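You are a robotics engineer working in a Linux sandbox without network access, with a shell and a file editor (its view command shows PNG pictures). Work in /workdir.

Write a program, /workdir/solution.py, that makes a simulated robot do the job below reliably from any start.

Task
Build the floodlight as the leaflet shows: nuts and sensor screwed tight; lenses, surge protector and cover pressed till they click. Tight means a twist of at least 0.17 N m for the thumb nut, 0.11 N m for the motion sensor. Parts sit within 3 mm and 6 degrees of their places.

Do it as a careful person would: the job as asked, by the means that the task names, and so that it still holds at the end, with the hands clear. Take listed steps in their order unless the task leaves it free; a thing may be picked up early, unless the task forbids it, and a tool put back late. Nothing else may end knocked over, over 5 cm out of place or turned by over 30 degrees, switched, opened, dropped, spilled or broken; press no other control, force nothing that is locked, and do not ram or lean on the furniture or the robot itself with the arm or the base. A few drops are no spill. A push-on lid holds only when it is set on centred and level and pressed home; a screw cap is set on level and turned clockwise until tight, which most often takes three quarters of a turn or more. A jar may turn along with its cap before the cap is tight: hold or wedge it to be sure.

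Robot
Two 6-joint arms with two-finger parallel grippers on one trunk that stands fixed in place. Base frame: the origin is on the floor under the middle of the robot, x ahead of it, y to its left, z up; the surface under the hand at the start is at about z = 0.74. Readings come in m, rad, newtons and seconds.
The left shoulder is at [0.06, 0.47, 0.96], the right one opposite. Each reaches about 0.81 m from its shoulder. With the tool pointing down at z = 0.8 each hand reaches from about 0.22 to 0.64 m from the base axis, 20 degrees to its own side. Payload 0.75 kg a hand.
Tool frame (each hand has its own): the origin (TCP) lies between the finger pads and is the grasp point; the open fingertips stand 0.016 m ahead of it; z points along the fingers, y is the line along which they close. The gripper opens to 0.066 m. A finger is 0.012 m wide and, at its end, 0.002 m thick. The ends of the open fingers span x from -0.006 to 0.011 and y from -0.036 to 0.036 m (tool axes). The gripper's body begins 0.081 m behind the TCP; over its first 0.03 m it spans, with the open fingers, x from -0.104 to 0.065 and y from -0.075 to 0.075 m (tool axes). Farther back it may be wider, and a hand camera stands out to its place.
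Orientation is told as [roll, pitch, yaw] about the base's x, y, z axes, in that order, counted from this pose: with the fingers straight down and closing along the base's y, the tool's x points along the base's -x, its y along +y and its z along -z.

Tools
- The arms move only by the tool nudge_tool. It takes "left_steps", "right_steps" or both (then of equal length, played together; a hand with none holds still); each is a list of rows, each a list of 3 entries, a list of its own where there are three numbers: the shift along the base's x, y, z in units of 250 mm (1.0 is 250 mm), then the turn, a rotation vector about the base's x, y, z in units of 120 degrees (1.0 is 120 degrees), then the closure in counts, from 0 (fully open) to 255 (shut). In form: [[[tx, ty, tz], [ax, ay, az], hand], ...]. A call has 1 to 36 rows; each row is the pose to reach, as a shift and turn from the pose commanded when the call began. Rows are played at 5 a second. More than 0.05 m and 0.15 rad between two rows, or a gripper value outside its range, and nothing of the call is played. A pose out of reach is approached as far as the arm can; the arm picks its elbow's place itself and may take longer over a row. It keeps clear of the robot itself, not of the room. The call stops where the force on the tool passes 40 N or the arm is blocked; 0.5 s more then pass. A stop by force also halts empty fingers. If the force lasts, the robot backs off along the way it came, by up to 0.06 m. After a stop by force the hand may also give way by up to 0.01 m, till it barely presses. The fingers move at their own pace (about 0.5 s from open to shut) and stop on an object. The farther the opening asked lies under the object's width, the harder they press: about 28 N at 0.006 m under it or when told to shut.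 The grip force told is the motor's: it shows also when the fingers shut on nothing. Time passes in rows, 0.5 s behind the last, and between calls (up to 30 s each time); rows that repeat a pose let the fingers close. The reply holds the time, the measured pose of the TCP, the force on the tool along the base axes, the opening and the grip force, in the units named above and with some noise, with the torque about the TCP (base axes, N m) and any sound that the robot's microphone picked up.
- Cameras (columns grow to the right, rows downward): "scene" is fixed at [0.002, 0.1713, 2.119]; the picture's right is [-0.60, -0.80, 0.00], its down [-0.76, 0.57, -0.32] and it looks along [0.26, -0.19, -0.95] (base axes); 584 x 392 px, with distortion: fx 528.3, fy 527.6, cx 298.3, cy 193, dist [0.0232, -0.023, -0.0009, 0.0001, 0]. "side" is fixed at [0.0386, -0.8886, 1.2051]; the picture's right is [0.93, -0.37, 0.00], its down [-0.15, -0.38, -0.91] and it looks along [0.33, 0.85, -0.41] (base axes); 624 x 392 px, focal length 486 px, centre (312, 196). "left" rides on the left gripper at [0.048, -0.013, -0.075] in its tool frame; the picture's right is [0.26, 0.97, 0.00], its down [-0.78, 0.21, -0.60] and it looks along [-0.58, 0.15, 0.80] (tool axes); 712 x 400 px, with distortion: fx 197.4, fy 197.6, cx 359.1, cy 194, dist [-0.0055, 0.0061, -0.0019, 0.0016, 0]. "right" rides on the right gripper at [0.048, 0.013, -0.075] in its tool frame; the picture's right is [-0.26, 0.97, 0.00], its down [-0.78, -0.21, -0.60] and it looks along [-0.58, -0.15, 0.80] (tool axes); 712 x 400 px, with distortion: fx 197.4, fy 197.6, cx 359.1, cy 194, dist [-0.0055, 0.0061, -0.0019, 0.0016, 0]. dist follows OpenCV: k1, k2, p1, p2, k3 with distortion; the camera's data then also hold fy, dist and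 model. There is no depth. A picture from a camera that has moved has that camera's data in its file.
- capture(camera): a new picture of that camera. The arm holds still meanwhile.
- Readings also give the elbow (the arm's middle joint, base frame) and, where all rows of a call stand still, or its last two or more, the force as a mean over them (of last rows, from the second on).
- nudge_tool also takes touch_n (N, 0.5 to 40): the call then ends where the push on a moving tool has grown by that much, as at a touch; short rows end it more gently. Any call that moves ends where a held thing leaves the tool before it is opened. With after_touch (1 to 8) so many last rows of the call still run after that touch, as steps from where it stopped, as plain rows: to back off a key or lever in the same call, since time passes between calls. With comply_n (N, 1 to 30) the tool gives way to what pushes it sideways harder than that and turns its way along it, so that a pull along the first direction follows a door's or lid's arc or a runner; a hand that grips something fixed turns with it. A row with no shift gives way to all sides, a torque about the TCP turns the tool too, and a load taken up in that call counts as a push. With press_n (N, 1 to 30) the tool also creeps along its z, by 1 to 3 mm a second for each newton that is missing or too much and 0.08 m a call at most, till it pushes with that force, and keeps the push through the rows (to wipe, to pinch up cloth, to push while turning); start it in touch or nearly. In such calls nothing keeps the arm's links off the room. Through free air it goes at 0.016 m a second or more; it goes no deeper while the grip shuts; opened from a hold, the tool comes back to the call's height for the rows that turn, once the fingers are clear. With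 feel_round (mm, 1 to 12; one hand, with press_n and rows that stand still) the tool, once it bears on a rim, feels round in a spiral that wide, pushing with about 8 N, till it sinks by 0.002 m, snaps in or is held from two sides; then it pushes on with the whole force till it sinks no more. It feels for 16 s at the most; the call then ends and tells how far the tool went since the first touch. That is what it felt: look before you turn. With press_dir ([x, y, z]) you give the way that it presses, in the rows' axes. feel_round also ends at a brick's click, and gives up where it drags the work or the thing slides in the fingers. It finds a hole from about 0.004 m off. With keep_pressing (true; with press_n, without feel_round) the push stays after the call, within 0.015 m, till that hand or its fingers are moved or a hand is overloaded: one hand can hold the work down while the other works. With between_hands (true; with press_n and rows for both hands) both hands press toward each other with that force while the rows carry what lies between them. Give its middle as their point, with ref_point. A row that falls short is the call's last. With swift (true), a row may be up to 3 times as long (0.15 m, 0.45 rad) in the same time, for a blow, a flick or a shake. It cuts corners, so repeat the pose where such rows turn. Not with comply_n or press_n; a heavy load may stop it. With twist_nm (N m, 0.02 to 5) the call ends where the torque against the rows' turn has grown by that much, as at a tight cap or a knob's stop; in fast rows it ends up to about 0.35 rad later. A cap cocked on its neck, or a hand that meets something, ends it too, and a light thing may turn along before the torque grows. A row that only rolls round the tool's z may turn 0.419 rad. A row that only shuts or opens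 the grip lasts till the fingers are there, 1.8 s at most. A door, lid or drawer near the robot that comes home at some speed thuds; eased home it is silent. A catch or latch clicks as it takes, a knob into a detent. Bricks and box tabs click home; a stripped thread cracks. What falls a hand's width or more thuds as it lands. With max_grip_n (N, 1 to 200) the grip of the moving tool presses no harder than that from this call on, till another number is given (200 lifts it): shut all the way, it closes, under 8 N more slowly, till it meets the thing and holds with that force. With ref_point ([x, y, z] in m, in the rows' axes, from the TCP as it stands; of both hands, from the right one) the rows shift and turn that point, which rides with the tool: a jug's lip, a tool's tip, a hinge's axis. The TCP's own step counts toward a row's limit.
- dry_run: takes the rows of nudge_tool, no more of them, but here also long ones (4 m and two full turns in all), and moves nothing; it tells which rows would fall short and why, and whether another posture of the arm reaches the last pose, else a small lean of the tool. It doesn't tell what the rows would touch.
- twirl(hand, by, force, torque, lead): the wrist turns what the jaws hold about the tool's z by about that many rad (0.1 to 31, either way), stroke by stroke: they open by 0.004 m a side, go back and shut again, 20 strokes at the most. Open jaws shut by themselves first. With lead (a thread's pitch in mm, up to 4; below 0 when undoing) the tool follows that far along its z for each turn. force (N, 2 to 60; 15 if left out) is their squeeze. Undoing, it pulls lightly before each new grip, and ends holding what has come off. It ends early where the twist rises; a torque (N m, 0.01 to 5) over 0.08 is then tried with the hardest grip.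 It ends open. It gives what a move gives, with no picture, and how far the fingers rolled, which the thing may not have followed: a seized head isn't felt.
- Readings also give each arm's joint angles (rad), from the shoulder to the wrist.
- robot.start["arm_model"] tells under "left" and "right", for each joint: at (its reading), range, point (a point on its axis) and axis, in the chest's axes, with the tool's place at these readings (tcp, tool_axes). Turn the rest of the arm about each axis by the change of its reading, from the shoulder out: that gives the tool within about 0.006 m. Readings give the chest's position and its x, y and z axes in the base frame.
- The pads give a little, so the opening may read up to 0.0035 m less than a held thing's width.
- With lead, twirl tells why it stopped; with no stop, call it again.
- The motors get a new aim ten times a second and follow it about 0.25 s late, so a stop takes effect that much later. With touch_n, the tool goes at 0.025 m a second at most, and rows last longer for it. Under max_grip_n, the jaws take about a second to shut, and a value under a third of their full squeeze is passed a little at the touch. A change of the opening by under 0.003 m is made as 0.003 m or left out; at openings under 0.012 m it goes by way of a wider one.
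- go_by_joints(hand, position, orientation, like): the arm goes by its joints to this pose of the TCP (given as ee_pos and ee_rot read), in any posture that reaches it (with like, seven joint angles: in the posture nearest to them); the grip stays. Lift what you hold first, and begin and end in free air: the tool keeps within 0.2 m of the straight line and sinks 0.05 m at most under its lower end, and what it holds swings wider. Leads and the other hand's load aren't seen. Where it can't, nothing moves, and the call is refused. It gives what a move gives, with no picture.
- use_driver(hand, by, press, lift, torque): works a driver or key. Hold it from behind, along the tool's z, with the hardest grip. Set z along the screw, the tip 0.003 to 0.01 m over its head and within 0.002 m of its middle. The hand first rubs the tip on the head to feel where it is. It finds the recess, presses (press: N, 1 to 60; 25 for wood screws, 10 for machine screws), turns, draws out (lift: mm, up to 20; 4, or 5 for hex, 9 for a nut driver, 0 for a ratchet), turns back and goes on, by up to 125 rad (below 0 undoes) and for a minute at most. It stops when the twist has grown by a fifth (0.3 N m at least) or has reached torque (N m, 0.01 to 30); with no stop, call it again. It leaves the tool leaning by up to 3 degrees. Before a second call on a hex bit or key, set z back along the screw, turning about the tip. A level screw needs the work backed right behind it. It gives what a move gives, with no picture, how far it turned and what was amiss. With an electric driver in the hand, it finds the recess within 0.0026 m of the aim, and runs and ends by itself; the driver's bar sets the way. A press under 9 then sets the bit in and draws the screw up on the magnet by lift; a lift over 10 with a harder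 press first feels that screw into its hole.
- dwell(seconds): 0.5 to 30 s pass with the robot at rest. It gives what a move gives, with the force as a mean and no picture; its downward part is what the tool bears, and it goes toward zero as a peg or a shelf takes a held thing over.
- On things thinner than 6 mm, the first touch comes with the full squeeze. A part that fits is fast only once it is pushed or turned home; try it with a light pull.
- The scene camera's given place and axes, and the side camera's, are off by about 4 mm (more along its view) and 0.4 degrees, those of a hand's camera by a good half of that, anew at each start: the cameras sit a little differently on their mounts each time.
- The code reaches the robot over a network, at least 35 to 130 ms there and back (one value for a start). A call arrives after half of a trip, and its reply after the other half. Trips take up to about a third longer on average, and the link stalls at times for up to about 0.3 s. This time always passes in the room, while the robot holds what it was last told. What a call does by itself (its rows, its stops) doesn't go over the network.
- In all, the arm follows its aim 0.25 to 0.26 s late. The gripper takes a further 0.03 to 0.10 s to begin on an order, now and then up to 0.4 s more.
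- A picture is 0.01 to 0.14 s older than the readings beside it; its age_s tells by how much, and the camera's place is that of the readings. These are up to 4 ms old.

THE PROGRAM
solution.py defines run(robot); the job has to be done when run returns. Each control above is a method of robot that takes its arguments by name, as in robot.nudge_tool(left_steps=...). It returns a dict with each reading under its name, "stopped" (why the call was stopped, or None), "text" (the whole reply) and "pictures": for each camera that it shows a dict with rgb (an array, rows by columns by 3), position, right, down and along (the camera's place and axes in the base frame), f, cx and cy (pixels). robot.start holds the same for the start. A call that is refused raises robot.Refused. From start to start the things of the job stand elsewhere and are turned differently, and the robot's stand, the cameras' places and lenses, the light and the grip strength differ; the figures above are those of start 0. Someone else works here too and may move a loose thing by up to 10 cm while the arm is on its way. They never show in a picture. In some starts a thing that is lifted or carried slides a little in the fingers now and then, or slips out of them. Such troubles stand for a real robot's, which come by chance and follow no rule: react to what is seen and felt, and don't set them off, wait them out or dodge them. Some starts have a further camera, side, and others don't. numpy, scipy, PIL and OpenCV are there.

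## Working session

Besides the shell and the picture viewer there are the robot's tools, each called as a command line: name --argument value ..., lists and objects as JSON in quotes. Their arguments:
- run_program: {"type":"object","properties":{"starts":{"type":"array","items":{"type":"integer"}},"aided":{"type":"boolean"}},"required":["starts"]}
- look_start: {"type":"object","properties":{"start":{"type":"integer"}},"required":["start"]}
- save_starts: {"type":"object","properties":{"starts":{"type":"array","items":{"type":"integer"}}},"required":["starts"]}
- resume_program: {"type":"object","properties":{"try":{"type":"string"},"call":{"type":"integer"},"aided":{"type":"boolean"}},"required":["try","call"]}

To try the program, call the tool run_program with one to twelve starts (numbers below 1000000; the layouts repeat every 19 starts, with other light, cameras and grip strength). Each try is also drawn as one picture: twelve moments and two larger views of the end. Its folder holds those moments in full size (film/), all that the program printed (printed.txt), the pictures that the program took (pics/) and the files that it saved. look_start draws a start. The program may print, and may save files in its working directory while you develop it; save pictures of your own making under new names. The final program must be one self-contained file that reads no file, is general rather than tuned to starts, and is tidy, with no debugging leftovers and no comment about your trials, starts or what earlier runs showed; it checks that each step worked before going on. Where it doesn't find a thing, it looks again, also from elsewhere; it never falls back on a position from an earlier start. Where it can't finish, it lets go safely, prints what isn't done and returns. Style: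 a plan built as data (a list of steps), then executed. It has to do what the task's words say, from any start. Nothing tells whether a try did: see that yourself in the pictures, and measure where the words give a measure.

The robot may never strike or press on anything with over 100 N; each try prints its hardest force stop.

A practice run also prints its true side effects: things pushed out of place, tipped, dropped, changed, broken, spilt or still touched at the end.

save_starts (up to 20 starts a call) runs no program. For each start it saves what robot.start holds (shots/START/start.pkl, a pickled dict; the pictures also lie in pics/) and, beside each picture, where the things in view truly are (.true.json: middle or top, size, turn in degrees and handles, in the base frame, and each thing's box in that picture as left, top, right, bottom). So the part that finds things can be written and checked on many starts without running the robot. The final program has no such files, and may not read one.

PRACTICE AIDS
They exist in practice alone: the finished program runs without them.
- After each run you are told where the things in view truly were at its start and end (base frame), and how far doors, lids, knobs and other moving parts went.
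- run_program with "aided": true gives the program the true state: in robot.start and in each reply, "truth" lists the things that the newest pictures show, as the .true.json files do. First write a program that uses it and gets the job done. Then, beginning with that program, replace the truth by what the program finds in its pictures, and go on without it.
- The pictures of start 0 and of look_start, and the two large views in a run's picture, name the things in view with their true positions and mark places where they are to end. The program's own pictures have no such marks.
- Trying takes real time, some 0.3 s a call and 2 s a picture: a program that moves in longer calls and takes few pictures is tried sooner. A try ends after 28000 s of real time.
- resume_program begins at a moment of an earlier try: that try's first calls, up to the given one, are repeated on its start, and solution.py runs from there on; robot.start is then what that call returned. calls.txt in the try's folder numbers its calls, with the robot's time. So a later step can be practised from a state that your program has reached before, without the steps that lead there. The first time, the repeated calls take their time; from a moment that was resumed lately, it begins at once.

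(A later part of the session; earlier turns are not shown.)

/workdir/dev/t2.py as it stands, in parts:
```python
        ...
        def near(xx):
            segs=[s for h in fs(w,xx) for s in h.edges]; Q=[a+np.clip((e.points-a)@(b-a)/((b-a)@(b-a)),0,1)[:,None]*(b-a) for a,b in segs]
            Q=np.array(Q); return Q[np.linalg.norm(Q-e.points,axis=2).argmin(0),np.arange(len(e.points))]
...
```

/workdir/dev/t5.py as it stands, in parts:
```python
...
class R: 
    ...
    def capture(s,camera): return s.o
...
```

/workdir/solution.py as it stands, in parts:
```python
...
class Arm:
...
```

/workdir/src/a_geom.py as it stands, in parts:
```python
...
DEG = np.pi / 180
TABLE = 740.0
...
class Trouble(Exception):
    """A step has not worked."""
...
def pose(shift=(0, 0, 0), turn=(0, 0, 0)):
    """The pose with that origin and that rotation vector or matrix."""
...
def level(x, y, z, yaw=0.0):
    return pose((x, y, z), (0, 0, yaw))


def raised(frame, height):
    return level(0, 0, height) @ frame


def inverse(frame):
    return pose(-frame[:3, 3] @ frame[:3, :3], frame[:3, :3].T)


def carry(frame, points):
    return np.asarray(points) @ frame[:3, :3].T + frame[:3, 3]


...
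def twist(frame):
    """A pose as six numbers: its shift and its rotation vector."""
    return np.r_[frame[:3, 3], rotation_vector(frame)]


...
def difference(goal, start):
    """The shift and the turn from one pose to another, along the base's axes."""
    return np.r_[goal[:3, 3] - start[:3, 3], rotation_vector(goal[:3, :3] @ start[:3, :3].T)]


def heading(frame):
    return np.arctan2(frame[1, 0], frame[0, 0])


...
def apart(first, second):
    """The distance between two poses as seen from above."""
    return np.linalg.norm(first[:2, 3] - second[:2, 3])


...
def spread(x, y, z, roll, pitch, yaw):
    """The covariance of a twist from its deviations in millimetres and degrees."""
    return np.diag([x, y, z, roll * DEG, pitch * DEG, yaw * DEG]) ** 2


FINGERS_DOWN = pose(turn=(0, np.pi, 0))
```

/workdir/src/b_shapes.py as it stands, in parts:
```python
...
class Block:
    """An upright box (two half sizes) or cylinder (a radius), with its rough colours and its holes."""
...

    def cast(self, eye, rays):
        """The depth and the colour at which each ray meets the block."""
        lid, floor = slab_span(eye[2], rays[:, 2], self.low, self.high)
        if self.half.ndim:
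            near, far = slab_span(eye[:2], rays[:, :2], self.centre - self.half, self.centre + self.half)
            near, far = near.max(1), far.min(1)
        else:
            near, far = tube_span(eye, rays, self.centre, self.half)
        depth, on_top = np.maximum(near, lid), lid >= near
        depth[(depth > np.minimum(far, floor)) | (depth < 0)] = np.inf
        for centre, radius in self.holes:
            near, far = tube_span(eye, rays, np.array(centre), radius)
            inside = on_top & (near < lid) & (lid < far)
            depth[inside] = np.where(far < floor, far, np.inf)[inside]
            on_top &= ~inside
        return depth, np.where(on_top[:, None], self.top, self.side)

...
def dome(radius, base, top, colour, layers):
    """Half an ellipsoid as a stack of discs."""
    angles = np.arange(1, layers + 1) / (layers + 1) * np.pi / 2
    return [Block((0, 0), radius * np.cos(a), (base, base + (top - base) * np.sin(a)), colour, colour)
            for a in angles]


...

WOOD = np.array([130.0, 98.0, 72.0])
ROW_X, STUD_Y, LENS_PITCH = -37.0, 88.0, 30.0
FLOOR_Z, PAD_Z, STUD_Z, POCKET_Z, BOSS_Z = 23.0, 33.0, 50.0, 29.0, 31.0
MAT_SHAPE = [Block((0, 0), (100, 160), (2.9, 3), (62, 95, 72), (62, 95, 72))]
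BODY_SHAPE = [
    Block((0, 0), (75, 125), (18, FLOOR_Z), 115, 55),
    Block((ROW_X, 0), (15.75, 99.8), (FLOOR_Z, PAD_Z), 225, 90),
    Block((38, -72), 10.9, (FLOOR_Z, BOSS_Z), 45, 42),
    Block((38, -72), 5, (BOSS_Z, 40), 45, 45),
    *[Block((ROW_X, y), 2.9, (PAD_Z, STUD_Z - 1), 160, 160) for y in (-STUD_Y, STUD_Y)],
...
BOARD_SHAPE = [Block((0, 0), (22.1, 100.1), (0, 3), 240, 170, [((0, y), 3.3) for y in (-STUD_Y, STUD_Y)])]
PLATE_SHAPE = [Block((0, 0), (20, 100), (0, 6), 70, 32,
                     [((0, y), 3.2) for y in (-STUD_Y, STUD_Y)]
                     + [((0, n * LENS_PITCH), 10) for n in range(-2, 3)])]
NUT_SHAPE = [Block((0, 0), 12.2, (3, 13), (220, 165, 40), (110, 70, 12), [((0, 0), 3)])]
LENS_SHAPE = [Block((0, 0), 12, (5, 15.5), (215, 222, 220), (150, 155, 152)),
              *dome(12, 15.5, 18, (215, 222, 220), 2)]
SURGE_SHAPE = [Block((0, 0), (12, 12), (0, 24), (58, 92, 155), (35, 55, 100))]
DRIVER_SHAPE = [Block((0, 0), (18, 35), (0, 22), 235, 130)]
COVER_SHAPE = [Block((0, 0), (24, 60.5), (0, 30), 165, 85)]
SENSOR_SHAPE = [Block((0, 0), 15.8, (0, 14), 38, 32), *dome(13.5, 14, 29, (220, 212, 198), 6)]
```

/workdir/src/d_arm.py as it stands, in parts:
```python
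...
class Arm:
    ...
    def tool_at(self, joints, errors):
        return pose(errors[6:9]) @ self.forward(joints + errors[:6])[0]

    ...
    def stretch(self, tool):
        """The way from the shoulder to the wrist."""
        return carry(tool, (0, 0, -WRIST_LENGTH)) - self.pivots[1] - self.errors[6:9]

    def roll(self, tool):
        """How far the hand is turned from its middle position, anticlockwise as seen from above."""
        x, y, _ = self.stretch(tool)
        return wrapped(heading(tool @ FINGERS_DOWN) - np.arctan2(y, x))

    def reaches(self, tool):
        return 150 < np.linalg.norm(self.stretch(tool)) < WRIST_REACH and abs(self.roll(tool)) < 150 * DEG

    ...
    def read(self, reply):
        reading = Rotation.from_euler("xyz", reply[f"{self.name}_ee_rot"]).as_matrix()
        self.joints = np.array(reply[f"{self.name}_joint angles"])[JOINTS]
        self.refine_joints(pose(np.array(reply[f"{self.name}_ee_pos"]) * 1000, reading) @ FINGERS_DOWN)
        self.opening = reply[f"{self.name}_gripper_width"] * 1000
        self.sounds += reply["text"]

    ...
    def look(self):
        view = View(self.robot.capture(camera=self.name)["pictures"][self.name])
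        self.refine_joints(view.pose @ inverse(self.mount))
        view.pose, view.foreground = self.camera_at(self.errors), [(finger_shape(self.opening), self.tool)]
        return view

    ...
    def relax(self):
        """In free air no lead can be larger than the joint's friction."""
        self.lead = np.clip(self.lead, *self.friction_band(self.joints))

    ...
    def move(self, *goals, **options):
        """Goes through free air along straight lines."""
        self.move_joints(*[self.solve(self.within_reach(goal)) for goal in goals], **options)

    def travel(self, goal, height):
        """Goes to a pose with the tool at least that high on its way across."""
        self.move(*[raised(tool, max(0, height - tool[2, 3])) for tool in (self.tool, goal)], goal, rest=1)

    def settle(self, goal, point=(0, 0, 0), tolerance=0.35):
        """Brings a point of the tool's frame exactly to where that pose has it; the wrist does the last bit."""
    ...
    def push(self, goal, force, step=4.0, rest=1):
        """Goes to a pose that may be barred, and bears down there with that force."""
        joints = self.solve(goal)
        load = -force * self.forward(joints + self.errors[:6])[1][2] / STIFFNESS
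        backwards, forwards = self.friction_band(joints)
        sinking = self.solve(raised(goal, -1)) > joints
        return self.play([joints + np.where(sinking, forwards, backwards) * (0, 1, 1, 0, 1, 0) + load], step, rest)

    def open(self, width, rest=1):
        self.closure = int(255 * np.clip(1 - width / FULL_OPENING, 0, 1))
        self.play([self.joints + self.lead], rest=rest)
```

View /workdir/v/a.png

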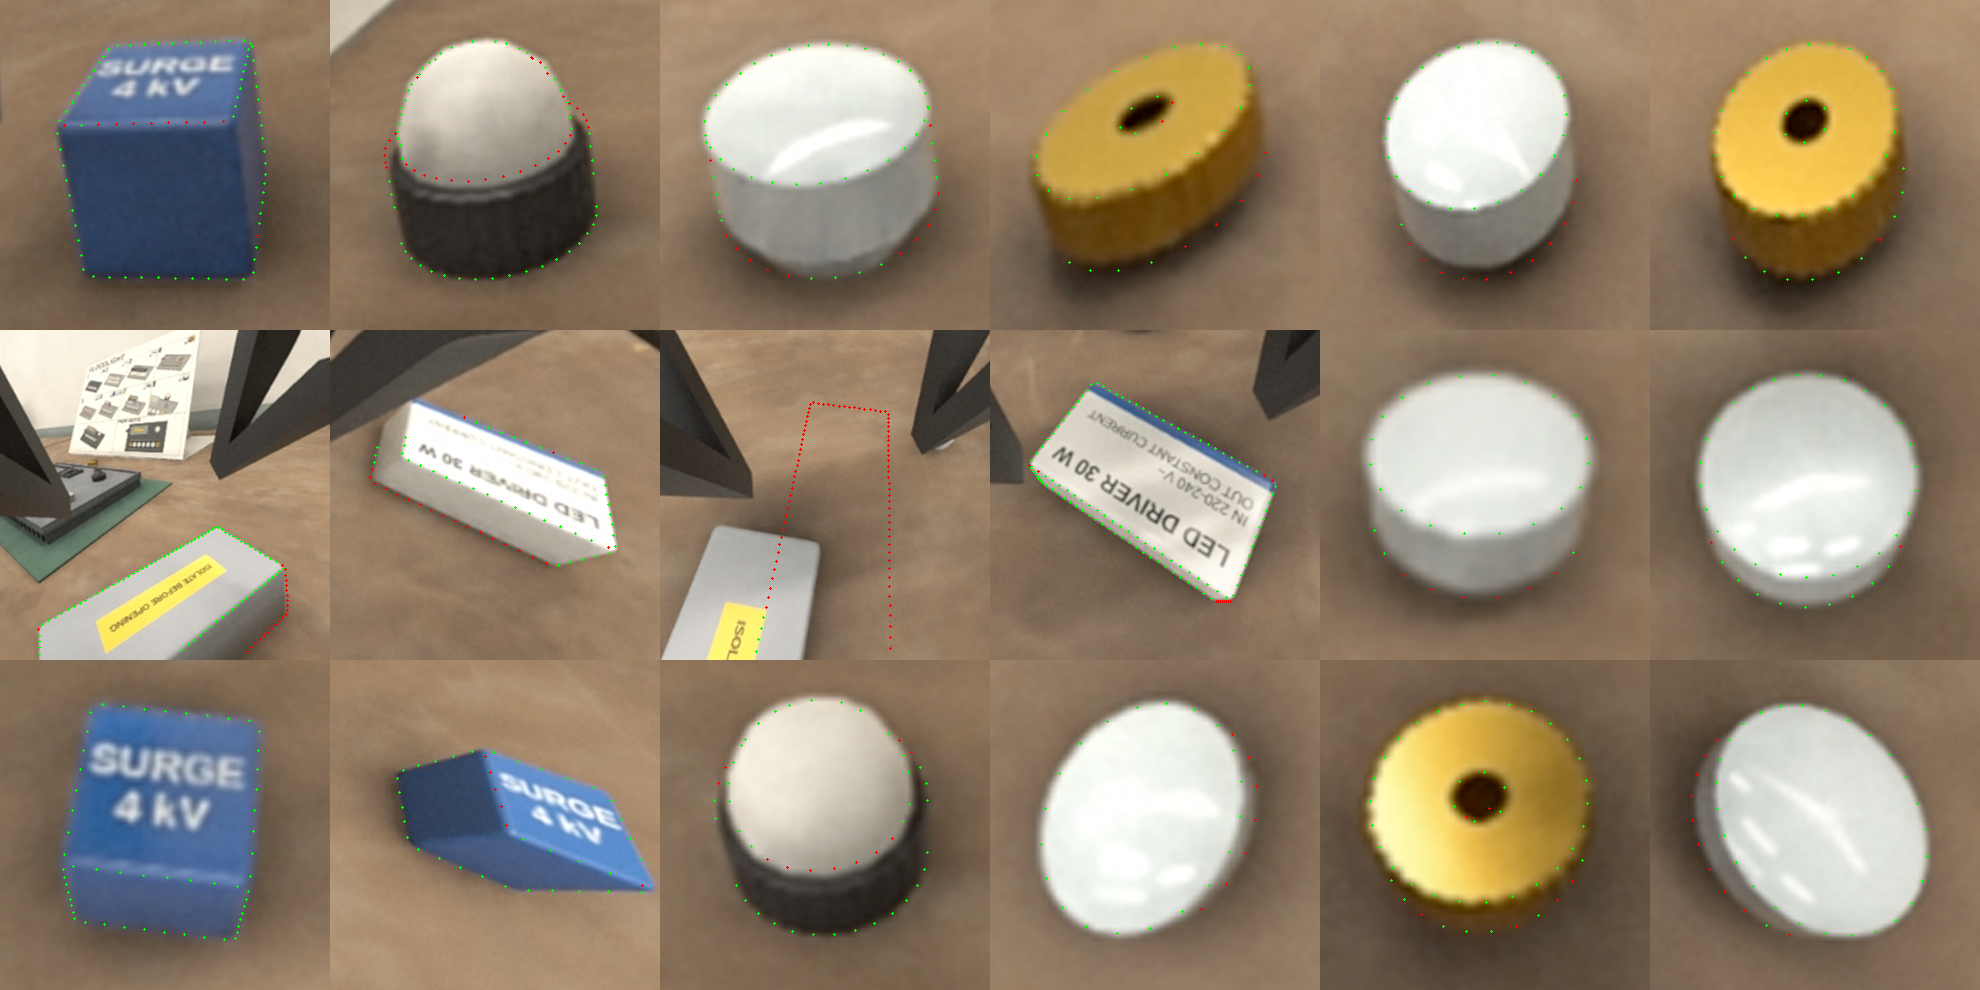

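```bash
cd /workdir && python3 - <<'E'
s=open('src/b_shapes.py').read()
s=s.replace('''    def cast(self, eye, rays):
        """The depth and the colour at which each ray meets the block."""''','''    def moved(self, x, y, z):
        holes = [(np.add(centre, (x, y)), radius) for centre, radius in self.holes]
        return Block(self.centre + (x, y), self.half, (self.low + z, self.high + z), self.top, self.side, holes)

    def cast(self, eye, rays):
        """The depth and the colour at which each ray meets the block."""''')
s=s.replace("NUT_SHAPE = [Block((0, 0), 12.2, (3, 13),","NUT_SHAPE = [Block((0, 0), 12, (4, 13),")
s=s.replace("LENS_SHAPE = [Block((0, 0), 12, (5, 15.5), (215, 222, 220), (150, 155, 152)),","LENS_SHAPE = [Block((0, 0), 9.5, (0, 6), 120, 120), Block((0, 0), 12, (6, 15.5), (215, 222, 220), 150),")
s=s.replace("SENSOR_SHAPE = [Block((0, 0), 15.8, (0, 14), 38, 32), *dome(13.5, 14, 29, (220, 212, 198), 6)]","SENSOR_SHAPE = [Block((0, 0), 15.5, (0, 14), 38, 32), Block((0, 0), 13.5, (14, 16), IVORY, IVORY),\n                *dome(13.5, 15.5, 29.3, IVORY, 8)]")
s=s.replace("WOOD = np.array([130.0, 98.0, 72.0])","WOOD, IVORY = np.array([130.0, 98.0, 72.0]), (220, 212, 198)")
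open('src/b_shapes.py','w').write(s)
E
cat > src/e_plan.py <<'E'
# -------------------------------------------------------------------------------------------- plan

@dataclass(eq=False)
class Kind:
    """A kind of part; the fingers close across its width."""
    name: str
    shape: list
    size: tuple         # width, length, height
    tips: float         # how far over its underside the fingertips hold it
    turns: int          # how many turns about its upright axis leave it the same
    rest: float = 0.0   # how far over the table it waits


ROUND = 24
BOARD = Kind("diode board", BOARD_SHAPE, (44, 200, 3), -4.0, 2, rest=16)
PLATE = Kind("lens plate", PLATE_SHAPE, (40, 200, 6), -1.5, 2, rest=16)
NUT = Kind("thumb nut", NUT_SHAPE, (24.5, 24.5, 13), 3.5, ROUND)
LENS = Kind("lens", LENS_SHAPE, (24, 24, 18), 8.0, ROUND)
SURGE = Kind("surge protector", SURGE_SHAPE, (24, 24, 24), 10.0, 4)
DRIVER = Kind("lamp driver", DRIVER_SHAPE, (36, 70, 22), 9.0, 2)
COVER = Kind("gear cover", COVER_SHAPE, (48, 121, 30), 12.0, 2)
SENSOR = Kind("motion sensor", SENSOR_SHAPE, (31, 31, 29), 3.5, ROUND)


@dataclass(eq=False)
class Step:
    """One part to be put on the body."""
    kind: Kind
    seat: tuple         # where its underside ends, in the body's frame
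    entry: float        # the height at which it meets what guides it
    fastening: str      # "lay", "press" or "screw"
    amount: float = 0   # the greatest push in newtons, or the twist in newton metres


PLAN = [
    Step(BOARD, (ROW_X, 0, PAD_Z), STUD_Z, "lay"),
    Step(PLATE, (ROW_X, 0, PAD_Z + 3), STUD_Z, "lay"),
    *[Step(NUT, (ROW_X, y, PAD_Z + 9), STUD_Z, "screw", 0.17) for y in (STUD_Y, -STUD_Y)],
    *[Step(LENS, (ROW_X, n * LENS_PITCH, PAD_Z + 3), PAD_Z + 9, "press", 26) for n in range(-2, 3)],
    Step(SURGE, (38, 6, FLOOR_Z), POCKET_Z, "press", 26),
    Step(DRIVER, (38, 68, FLOOR_Z), POCKET_Z, "lay"),
    Step(COVER, (38, 48.5, FLOOR_Z), FLOOR_Z + 24, "press", 26),
    Step(SENSOR, (38, -72, BOSS_Z), BOSS_Z + 9.5, "screw", 0.11),
]


@dataclass(eq=False)
class Thing:
    """A part where it was last seen."""
    kind: Kind
    pose: np.ndarray

    def distance(self, points):
        """How far these points are from it."""
        local, size = carry(inverse(self.pose), points), np.array(self.kind.size)
        radius = size[0] / 2 * (self.kind.turns == ROUND)
        aside = np.linalg.norm(np.maximum(np.abs(local[:, :2]) - size[:2] / 2 + radius, 0), axis=1) - radius
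        return np.maximum(aside, local[:, 2] - size[2])


E
cat > src/g_job.py <<'E'
# --------------------------------------------------------------------------------------------- job

CARRY_HEIGHT = TABLE + 75
LEANS = np.array([0, 5, -5, 10, -10, 15, -15, 22, -22, 30, -30]) * DEG


def grasp(kind, lean):
    """The tool's pose in the frame of the part that it holds."""
    contact = level(0, 0, kind.tips + 4 + 5 * abs(lean), np.pi / 2) @ pose(turn=(0, lean, 0))
    return contact @ FINGERS_DOWN @ pose((0, 0, 4 - FINGER_REACH))


def hand_points(opening):
    """Points on the outside of the fingers and on the gripper's body, in the tool's frame."""
    fingers = [(x, side * (opening / 2 + 3 + 0.37 * back), FINGER_REACH - back)
               for back in (0, 8, 16, 30, 50) for x in (-6 - back / 10, 2, 11 + back / 4) for side in (-1, 1)]
    return np.array(fingers), np.array(list(itertools.product((-104, -20, 65), (-75, 0, 75), (-81, -140))))


@dataclass
class Approach:
    """A way for a hand to be at a part."""
    cost: float
    arm: Arm
    lean: float
    frame: np.ndarray   # the part's pose, turned to suit the hand


class Job:
    """What is known of the table, and the skills that work on it."""

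    def __init__(self, robot):
        self.robot = robot
        self.arms = [Arm(robot, "left"), Arm(robot, "right")]
        self.arm = None
        self.body = self.leaflet = None
        self.loose, self.done = [], []
        self.held = None    # the part in the fingers, with its pose in the tool's frame

    def use(self, arm):
        """Only one arm is over the table at a time."""
        if self.arm not in (arm, None):
            self.park(self.arm)
        self.arm = arm

    def park(self, arm):
        side = np.sign(arm.pivots[1, 1])
        arm.travel(level(300, 600 * side, TABLE + 270, 0.4 * side) @ FINGERS_DOWN, TABLE + 170)

    def landmark(self):
        """The body with what has been built on it."""
        return MAT_SHAPE + BODY_SHAPE + [solid.moved(*step.seat) for step in self.done for solid in step.kind.shape]

    def sight_body(self, view):
        scene = [(self.held.kind.shape, self.arm.tool @ self.held.pose)] if self.held else []
        doubt = self.arm.doubt(view, self.body.pose) + spread(1.2, 1.2, 1, 0.3, 0.3, 0.4)
        fit = view.fit(self.landmark(), self.body.pose, doubt, scene)
        if fit.score > 0.55:
            self.arm.calibrate(view, fit, self.body.pose)
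        return fit.score > 0.55

    def calibrate(self, arm):
        """Looks at the body in several postures."""
        self.use(arm)
        side, seen = np.sign(arm.pivots[1, 1]), 0
        for x, y, z, yaw, lean in ((-70, 60, 150, -30, 0), (-20, 60, 95, -100, 0), (20, 50, 90, -165, 0),
                                   (-50, 70, 85, -50, -28), (-60, 20, 85, 25, 0)):
            goal = level(x, y * side, z, yaw * side * DEG) @ pose(turn=(0, lean * DEG, 0)) @ FINGERS_DOWN
            arm.move(self.body.pose @ goal, rest=2)
            seen += self.sight_body(arm.look())
        if seen < 3:
            raise Trouble(f"the {arm.name} hand doesn't see the body")

    def obstacles(self):
        built = [Thing(step.kind, self.body.pose @ level(*step.seat)) for step in self.done]
        return [self.body, *built, *self.loose]

    def approach(self, arm, kind, frame, lean, gap):
        """The best way for that arm to be at a part, with its fingers that far off its sides."""
        fingers, housing = hand_points(kind.size[0] + 2 * gap)
        others = [thing for thing in self.obstacles() if thing.distance(frame[None, :3, 3]) > 3]
        best = Approach(np.inf, arm, lean, frame)
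        for yaw in np.arange(kind.turns) * 2 * np.pi / kind.turns:
            turned = frame @ level(0, 0, 0, yaw)
            tool = turned @ grasp(kind, lean)
            if not arm.reaches(raised(tool, 15)):
                continue
            room = min([thing.distance(carry(tool, fingers)).min() for thing in others], default=99)
            room = min(room, self.leaflet.distance(carry(tool, np.r_[fingers, housing])).min() / 2 - 4)
            cost = (abs(lean) / (5 * DEG) + arm.roll(tool) ** 2 + max(0, 10 - room) ** 2 / 5
                    + np.linalg.norm(arm.stretch(tool)) / 300)
            if cost < best.cost:
                best = Approach(cost, arm, lean, turned)
        return best

    def route(self, thing, target, leans):
        """The best pair of approaches that takes a part to a pose in one grasp."""
        pairs = [(self.approach(arm, thing.kind, thing.pose, lean, 6), self.approach(arm, thing.kind, target, lean, 3))
                 for arm in self.arms for lean in leans]
        return min(pairs, key=lambda pair: pair[0].cost + pair[1].cost)

    def free_spot(self, thing, arm):
        """A clear place on the table that both arms reach."""
        outline = np.array(list(itertools.product((-0.5, 0.5), np.linspace(-0.5, 0.5, 7), (0,)))) * thing.kind.size
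        others = [other for other in self.obstacles() if other is not thing] + [Thing(MAT, self.body.pose)]
        spots = [level(x, y, TABLE) for x in range(235, 400, 10) for y in range(-90, 91, 10)]
        spots = [spot for spot in spots if all(a.reaches(spot @ raised(FINGERS_DOWN, 45)) for a in self.arms)]
        return max(spots, key=lambda spot: min(other.distance(carry(spot, outline)).min() + 15 * (other.kind is MAT)
                                               for other in others))

    def find(self, kind, frame, reach, turn):
        view = self.arm.look()
        fit = view.fit(kind.shape, frame, spread(reach, reach, 1, 0.3, 0.3, turn if kind.turns < ROUND else 0.01))
        if fit.score < 0.5:
            raise Trouble(f"the {kind.name} isn't where it was seen")
        return level(*fit.pose[:3, 3], heading(fit.pose))

    def pick(self, thing, approach):
        arm, kind, hold = approach.arm, thing.kind, grasp(thing.kind, approach.lean)
        width, length, height = kind.size
        self.use(arm)
        arm.closure = 0
        arm.travel(raised(approach.frame @ hold @ pose((length / 8, 0, 0)), 50 + length / 4), CARRY_HEIGHT + 25)
        frame = self.find(kind, approach.frame, 9, 7)
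        arm.closure = int(255 * max(0, 1 - (width + 13) / FULL_OPENING))
        arm.move(raised(frame @ hold, height - kind.tips + 9), step=25, rest=1)
        frame = self.find(kind, level(*frame[:2, 3], approach.frame[2, 3], heading(frame)), 1.5, 1)
        arm.move(raised(frame @ hold, 5), step=10)
        arm.settle(frame @ hold, (0, 0, 12), 0.6)
        arm.open(0, rest=2)
        self.loose.remove(thing)
        self.held = Thing(kind, inverse(arm.tool) @ frame)
        self.check_grip()
        x, _, z = self.held.pose[:3, 3]
        self.held.pose = pose((x, 0, z), inverse(hold)[:3, :3])

    def check_grip(self):
        if not -5 < self.arm.opening - self.held.kind.size[0] < 2:
            raise Trouble(f"the {self.held.kind.name} isn't in the fingers")

    def sight_part(self, view):
        """Sees how the part sits in the fingers."""
        kind, tool = self.held.kind, self.arm.tool
        doubt = spread(0.4, 1.5, 1.0, 2.5, 0.5, 0.5 if kind.turns < ROUND else 0.01)
        fit = view.fit(kind.shape, tool @ self.held.pose, doubt, [(self.landmark(), self.body.pose)])
        if fit.score > 0.5:
            self.held.pose = inverse(tool) @ fit.pose
        return fit.score > 0.5

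    def bring(self, frame):
        goal = frame @ inverse(self.held.pose)
        self.arm.travel(goal, CARRY_HEIGHT + goal[2, 3] - frame[2, 3])
        self.check_grip()

    def part(self):
        return self.arm.tool @ self.held.pose

    def lowered(self, frame):
        """The tool's pose, turned as it is, that has the part at that place."""
        return pose(frame[:3, 3] - self.part()[:3, 3]) @ self.arm.tool

    def release(self):
        self.arm.open(self.held.kind.size[0] + 7, rest=2)
        self.arm.move(raised(self.arm.tool, self.held.kind.size[2] + 15), step=12)
        self.held = None

    def put_down(self, frame):
        self.bring(raised(frame, 12))
        self.arm.settle(raised(frame, 5) @ inverse(self.held.pose), tolerance=1.5)
        self.arm.push(self.lowered(frame), 1.5)
        self.loose.append(Thing(self.held.kind, frame))
        self.release()

    def fetch(self, step):
        """Takes up a part in a grasp that suits its seat; gives the seat's pose, turned to suit the hand."""
        seat = self.body.pose @ level(*step.seat)
        leans = LEANS[:3] if step.fastening == "screw" else LEANS[:7]
        for _ in range(2):
            things = [thing for thing in self.loose if thing.kind is step.kind]
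            routes = [(thing, *self.route(thing, seat, leans)) for thing in things]
            thing, start, end = min(routes, key=lambda route: route[1].cost + route[2].cost)
            if start.cost + end.cost < 22:
                self.pick(thing, start)
                return end.frame
            start, end = self.route(thing, self.free_spot(thing, None), LEANS)
            self.pick(thing, start)
            self.put_down(end.frame)
        raise Trouble(f"no hand can take the {step.kind.name} to its seat")

    def align(self, step, seat):
        over = raised(seat, step.entry - step.seat[2] + 3)
        self.bring(raised(over, 16))
        for _ in range(4):
            view = self.arm.look()
            if not (self.sight_body(view) and self.sight_part(view)):
                raise Trouble(f"the {step.kind.name} and its seat aren't seen")
            miss = difference(over, self.part())
            if np.linalg.norm(miss[:2]) < 0.5 and abs(miss[2]) < 2 and abs(miss[5]) < 0.3 * DEG:
                break
            self.arm.settle(over @ inverse(self.held.pose), self.held.pose[:3, 3])

    def lay(self, step, seat):
        self.arm.push(self.lowered(seat), 2)
        self.release()

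    def press(self, step, seat):
        goal, self.arm.sounds = self.lowered(seat), ""
        for force in (3, 8, 14, 20, 26):
            self.arm.push(goal, force)
            if "click" in self.arm.sounds:
                break
        self.arm.push(goal, 0)
        self.release()

    def screw(self, step, seat):
        arm = self.arm
        arm.push(self.lowered(raised(seat, step.entry - step.seat[2] - 2)), 2)
        for _ in range(2):
            reply = self.robot.twirl(hand=arm.name, by=14, force=15, torque=step.amount + 0.06, lead=1.5)
            arm.read(reply)
            arm.relax()
            arm.look()
            if reply["stopped"]:
                break
        self.release()

    def carry_out(self, step):
        seat = self.fetch(step)
        self.align(step, seat)
        getattr(self, step.fastening)(step, seat)
        self.arm.look()
        self.done.append(step)


MAT = Kind("mat", MAT_SHAPE, (200, 320, 3), 0, 2)
BODY = Kind("body", BODY_SHAPE, (150, 270, 27), 0, 1)
LEAFLET = Kind("leaflet", [], (600, 430, 120), 0, 1)


def run(robot):
    job = Job(robot)
    for arm in job.arms:
        job.park(arm)
    job.survey()
    for arm in job.arms[::-1]:
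        job.calibrate(arm)
    for step in PLAN:
        job.carry_out(step)
    job.use(None)
E
cat > dev/hooks.py <<'E'


# ---- DEV HOOKS
import pickle, traceback, time as _time
np.set_printoptions(suppress=True, linewidth=200, precision=2)
LOG=[]; TXT=[]; CUR={'calls':0,'truth':[],'clock':0}
def say(*a): TXT.append('%4d %6.1f '%(CUR['calls'],CUR['clock'])+' '.join(('%.2f'%x if isinstance(x,float) else str(x)) for x in a))
SIX=np.array([1,1,1,57.3,57.3,57.3])
class Spy:
    def __init__(s,robot): s.r=robot; s.start=robot.start; s.Refused=robot.Refused
    def __getattr__(s,name):
        def call(**kw):
            o=getattr(s.r,name)(**kw); CUR['calls']+=1; CUR['clock']=o.get('clock',CUR['clock']); CUR['truth']=o.get('truth',CUR['truth'])
            LOG.append(dict(kind='call',name=name,kw=kw,n=CUR['calls'],o=dict(o,pictures={k:dict(v) for k,v in o['pictures'].items()})))
            extra=[l for l in o['text'].split('\n') if not l.startswith(('clock','left_','right_','chest','left joints','right joints'))]
            if name!='capture':
                n=kw.get('hand') or ('left' if 'left_steps' in kw else 'right'); CUR['F']=np.array(o.get(n+'_mean force',o[n+'_contact_force'])); CUR['T']=o[n+'_torque']; CUR['grip']=o[n+'_grip_force']
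                if extra or o['stopped']: say('  TEXT',name,o['stopped'],extra)
            return o
        return call
def true_pose(t): return level(t['centre'][0]*1000,t['centre'][1]*1000,t['foot_top_z'][0]*1000,(t['yaw']+90)*DEG)
def true_of(kind,near):
    c=[t for t in CUR['truth'] if t['name'].endswith(kind.name)]
    if not c: return None
    t=min(c,key=lambda t:apart(true_pose(t),near)); return np.r_[true_pose(t)[:3,3]-near[:3,3],t['tilt'],t['yaw']].round(1)
def wrap(cls,name,after=None,before=None):
    if not hasattr(cls,name): return
    f=getattr(cls,name)
    def g(self,*a,**k):
        if before: before(self,*a,**k)
        r=f(self,*a,**k)
        if after: after(self,r,*a,**k)
        return r
    setattr(cls,name,g)
def _name(shape): return next((k for k,v in globals().items() if v is shape and k.endswith('_SHAPE')),'body')
def _fit(v,r,shape,frame,cov,scene=(),**k):
    j=CUR['job']
    say('  fit',_name(shape),float(r.score),twist(inverse(frame)@r.pose)*SIX)
    LOG.append(dict(kind='fit',n=CUR['calls'],shape=_name(shape),frame=frame,cov=cov,pose=r.pose,score=r.score,cam=v.pose,done=[PLAN.index(s) for s in j.done],scene=[(_name(s),p) for s,p in scene],tool=j.arm and j.arm.tool,opening=j.arm and j.arm.opening,body=j.body and j.body.pose))
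wrap(View,'fit',_fit)
def _play0(a,commands,*x,**k): CUR['pre']=(a.joints.copy(),a.lead.copy())
def _play(a,r,commands,*x,**k): LOG.append(dict(kind='play',n=CUR['calls'],arm=a.name,q0=CUR['pre'][0],lead0=CUR['pre'][1],cmd=commands,q=a.joints.copy(),tool=a.tool))
wrap(Arm,'play',_play,_play0)
def _mj(a,r,*st,**k): say('    mv',a.name[0],a.tool[:3,3].round(1),'miss',difference(a.tool,a.tool_at(st[-1],a.errors))*SIX,'dq',((st[-1]-CUR['pre'][0])*1000).round().astype(int),'eq',((a.joints-st[-1])*1000).round(1),'F',CUR['F'].round().astype(int))
wrap(Arm,'move_joints',_mj)
def _push(a,r,goal,force,*x,**k):
    j=CUR['job']; say('    push',force,'miss',difference(a.tool,goal)*SIX,'F',CUR['F'].round(),'w',a.opening,'true',j.held and true_of(j.held.kind,j.part()))
wrap(Arm,'push',_push)
wrap(Arm,'open',lambda a,r,*x,**k: say('    open',x,a.opening,CUR['grip']))
wrap(Job,'calibrate',lambda j,r,a: say('CAL',a.name,a.errors[:6]/DEG,a.errors[6:9],a.mount[:3,:3]@a.errors[9:12],np.sqrt(np.diag(a.covariance))[6:12]))
wrap(Job,'find',lambda j,r,kind,*a,**k: say('  found',r[:3,3],'true',true_of(kind,r)))
wrap(Job,'sight_part',lambda j,r,v,*a: say('  held',j.held.pose[:3,3],'part',twist(inverse(j.body.pose)@j.part())*SIX,'true',true_of(j.held.kind,j.part())))
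wrap(Job,'pick',None,lambda j,t,a: say(' PICK',t.kind.name,t.pose[:3,3].round(),a.arm.name,'lean',a.lean/DEG,'yaw',heading(a.frame)/DEG+90,'cost',a.cost))
wrap(Job,'put_down',None,lambda j,f,*a: say(' PUT',f[:3,3]))
def _state(j): return dict(body=j.body.pose,leaflet=j.leaflet.pose,loose=[(t.kind.name,t.pose) for t in j.loose],done=[PLAN.index(s) for s in j.done],arm=j.arm and j.arms.index(j.arm),arms=[{k:(v.copy() if hasattr(v,'copy') else v) for k,v in vars(a).items() if k not in('robot','sounds')} for a in j.arms])
def _step0(j,s): say('STEP',PLAN.index(s),s.kind.name); LOG.append(dict(kind='state',n=CUR['calls'],step=PLAN.index(s),state=_state(j)))
wrap(Job,'carry_out',lambda j,r,s: say('DONE',s.kind.name,'true',true_of(s.kind,j.body.pose@level(*s.seat))),_step0)
wrap(Job,'__init__',None,lambda j,r: CUR.update(job=j))
wrap(Trouble,'__init__',None,lambda t,*a: say('TROUBLE',*a))
KINDS_=[BOARD,PLATE,NUT,LENS,SURGE,DRIVER,COVER,SENSOR]
def true_survey(j):
    T={}
    for t in j.robot.start['truth']+j.robot.capture(camera='scene')['truth']: T[t['name'],tuple(np.round(t['centre'],2))]=t
    j.loose=[]; j.leaflet=Thing(LEAFLET,level(2000,0,0))
    for t in T.values():
        if t['name']=='floodlight body': j.body=Thing(BODY,true_pose(t)@level(0,-9,-3))
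        if t['name']=='leaflet': j.leaflet=Thing(LEAFLET,true_pose(t)@level(-97,0,0)@pose(turn=(0,-63.2*DEG,0))@level(0,0,-120))
        j.loose+=[Thing(k,true_pose(t)) for k in KINDS_ if t['name'].endswith(k.name)]
if not hasattr(Job,'survey'): Job.survey=true_survey
_run=run
def _resume(robot):
    S=pickle.loads(RESUME); j=Job.__new__(Job); CUR['job']=j; j.robot=robot; j.arms=[]
    for d in S['arms']:
        a=Arm.__new__(Arm); vars(a).update(d); a.robot=robot; a.sounds=''; j.arms.append(a)
    j.arm=None if S['arm'] is None else j.arms[S['arm']]; j.body=Thing(BODY,S['body']); j.leaflet=Thing(LEAFLET,S['leaflet']); j.held=None
    j.loose=[Thing(next(k for k in KINDS_ if k.name==n),p) for n,p in S['loose']]; j.done=[PLAN[i] for i in S['done']]
    for s in PLAN[len(j.done):]: j.carry_out(s)
    j.use(None)
def run(robot):
    LOG.clear(); TXT.clear(); CUR.update(calls=0,truth=[],clock=0); del PLAN[UNTIL:]
    LOG.append(dict(kind='start',o=dict(robot.start,pictures={k:dict(v) for k,v in robot.start['pictures'].items()})))
    try: (_resume if RESUME else _run)(Spy(robot))
    except Exception: say(traceback.format_exc()); print(traceback.format_exc()[-600:])
    finally:
        pickle.dump(LOG,open('log.pkl','wb')); open('log.txt','w').write('\n'.join(TXT)+'\n'); print('calls',CUR['calls'],'clock',CUR['clock'])
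E
cat > build.py <<'E'
"""build.py [final] | [until=N] [from=RUN:STEP] [extra=FILE]"""
import sys,glob,pickle
o=dict((a.split('=')+[1])[:2] for a in sys.argv[1:])
s=''.join(open(f).read() for f in sorted(glob.glob('/workdir/src/*.py')))
if 'final' not in o:
    res=None
    if 'from' in o:
        run,step=o['from'].split(':'); d=glob.glob(f'/workdir/runs/{run}*')[0]
        l=[l for l in pickle.load(open(d+'/log.pkl','rb')) if l['kind']=='state' and l['step']==int(step)][0]; res=pickle.dumps(l['state']); print('resume',d,'at call',l['n'])
    s+=open('/workdir/dev/hooks.py').read()+f"RESUME={res!r}\nUNTIL={o.get('until',99)}\n"
    if 'extra' in o: s+=open(o['extra']).read()
open('/workdir/solution.py','w').write(s); compile(s,'s','exec')
E
tail -c 50 src/a_geom.py | od -c | tail -3; tail -c 20 src/b_shapes.py | od -c; tail -c 20 src/c_vision.py | od -c; python3 build.py
```

```text
0000040   =   (   0   ,       n   p   .   p   i   ,       0   )   )  \n
0000060  \n  \n
0000062
0000000       2   9   .   3   ,       I   V   O   R   Y   ,       8   )
0000020   ]  \n  \n  \n
0000024
0000000   o   r   m   a   t   i   o   n   )   ,       s   c   o   r   e
0000020   )  \n  \n  \n
0000024
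```

run_program --starts '[0]' --aided true

```text
start 0: the program ran to its end; ended at 331 s after 194 calls; force stops 0; side effects: none; picture: runs/008_start0/film.png
truly, at the start (base frame, m): diode board middle [0.392, 0.252, 0.757], turned 0.0 degrees; lens plate middle [0.392, 0.328, 0.759], turned 0.0 degrees; lamp driver middle [0.348, -0.447, 0.751], turned 45.0 degrees; thumb nut middle [0.241, 0.001, 0.746], turned -111.0 degrees; thumb nut middle [0.553, 0.067, 0.746], turned -136.0 degrees; frosted lens middle [0.288, 0.159, 0.749], turned 27.0 degrees; frosted lens middle [0.382, -0.37, 0.749], turned 159.0 degrees; frosted lens middle [0.253, -0.408, 0.749], turned 67.0 degrees; frosted lens middle [0.257, -0.066, 0.749], turned 4.0 degrees; frosted lens middle [0.431, -0.465, 0.749], turned -112.0 degrees; surge protector middle [0.591, -0.383, 0.752], turned -111.0 degrees; gear cover middle [0.347, -0.283, 0.755], turned 158.0 degrees; motion sensor middle [0.638, -0.2, 0.755], turned 79.0 degrees; floodlight body middle [0.422, -0.001, 0.766], turned -90.0 degrees; leaflet middle [0.712, 0.074, 0.873], turned -91.0 degrees
truly, at the end (base frame, m): diode board middle [0.417, -0.014, 0.77], turned -90.0 degrees; lens plate middle [0.385, -0.01, 0.778], turned -90.0 degrees; lamp driver middle [0.348, -0.447, 0.751], turned 45.0 degrees; thumb nut middle [0.385, 0.077, 0.794], turned 38.0 degrees; thumb nut middle [0.234, 0.047, 0.746], turned 164.0 degrees; frosted lens middle [0.288, 0.159, 0.749], turned 27.0 degrees; frosted lens middle [0.382, -0.37, 0.749], turned 159.0 degrees; frosted lens middle [0.253, -0.408, 0.749], turned 67.0 degrees; frosted lens middle [0.257, -0.066, 0.749], turned 4.0 degrees; frosted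 lens middle [0.431, -0.465, 0.749], turned -112.0 degrees; surge protector middle [0.591, -0.383, 0.752], turned -111.0 degrees; gear cover middle [0.347, -0.283, 0.755], turned 158.0 degrees; motion sensor middle [0.638, -0.2, 0.755], turned 79.0 degrees; floodlight body middle [0.422, -0.002, 0.766], turned -90.0 degrees; open polybag middle [0.413, 0.96, 0.779]
930, in run
    job.carry_out(step)
    ~~~~~~~~~~~~~^^^^^^
  File "solution.py", line 962, in g
    r=f(self,*a,**k)
  File "solution.py", line 910, in carry_out
    seat = self.fetch(step)
  File "solution.py", line 865, in fetch
    self.pick(thing, start)
    ~~~~~~~~~^^^^^^^^^^^^^^
  File "solution.py", line 962, in g
    r=f(self,*a,**k)
  File "solution.py", line 815, in pick
    self.check_grip()
    ~~~~~~~~~~~~~~~^^
  File "solution.py", line 821, in check_grip
    raise Trouble(f"the {self.held.kind.name} isn't in the fingers")
<run_path>.Trouble: the thumb nut isn't in the fingers

calls 194 clock 331.1
```

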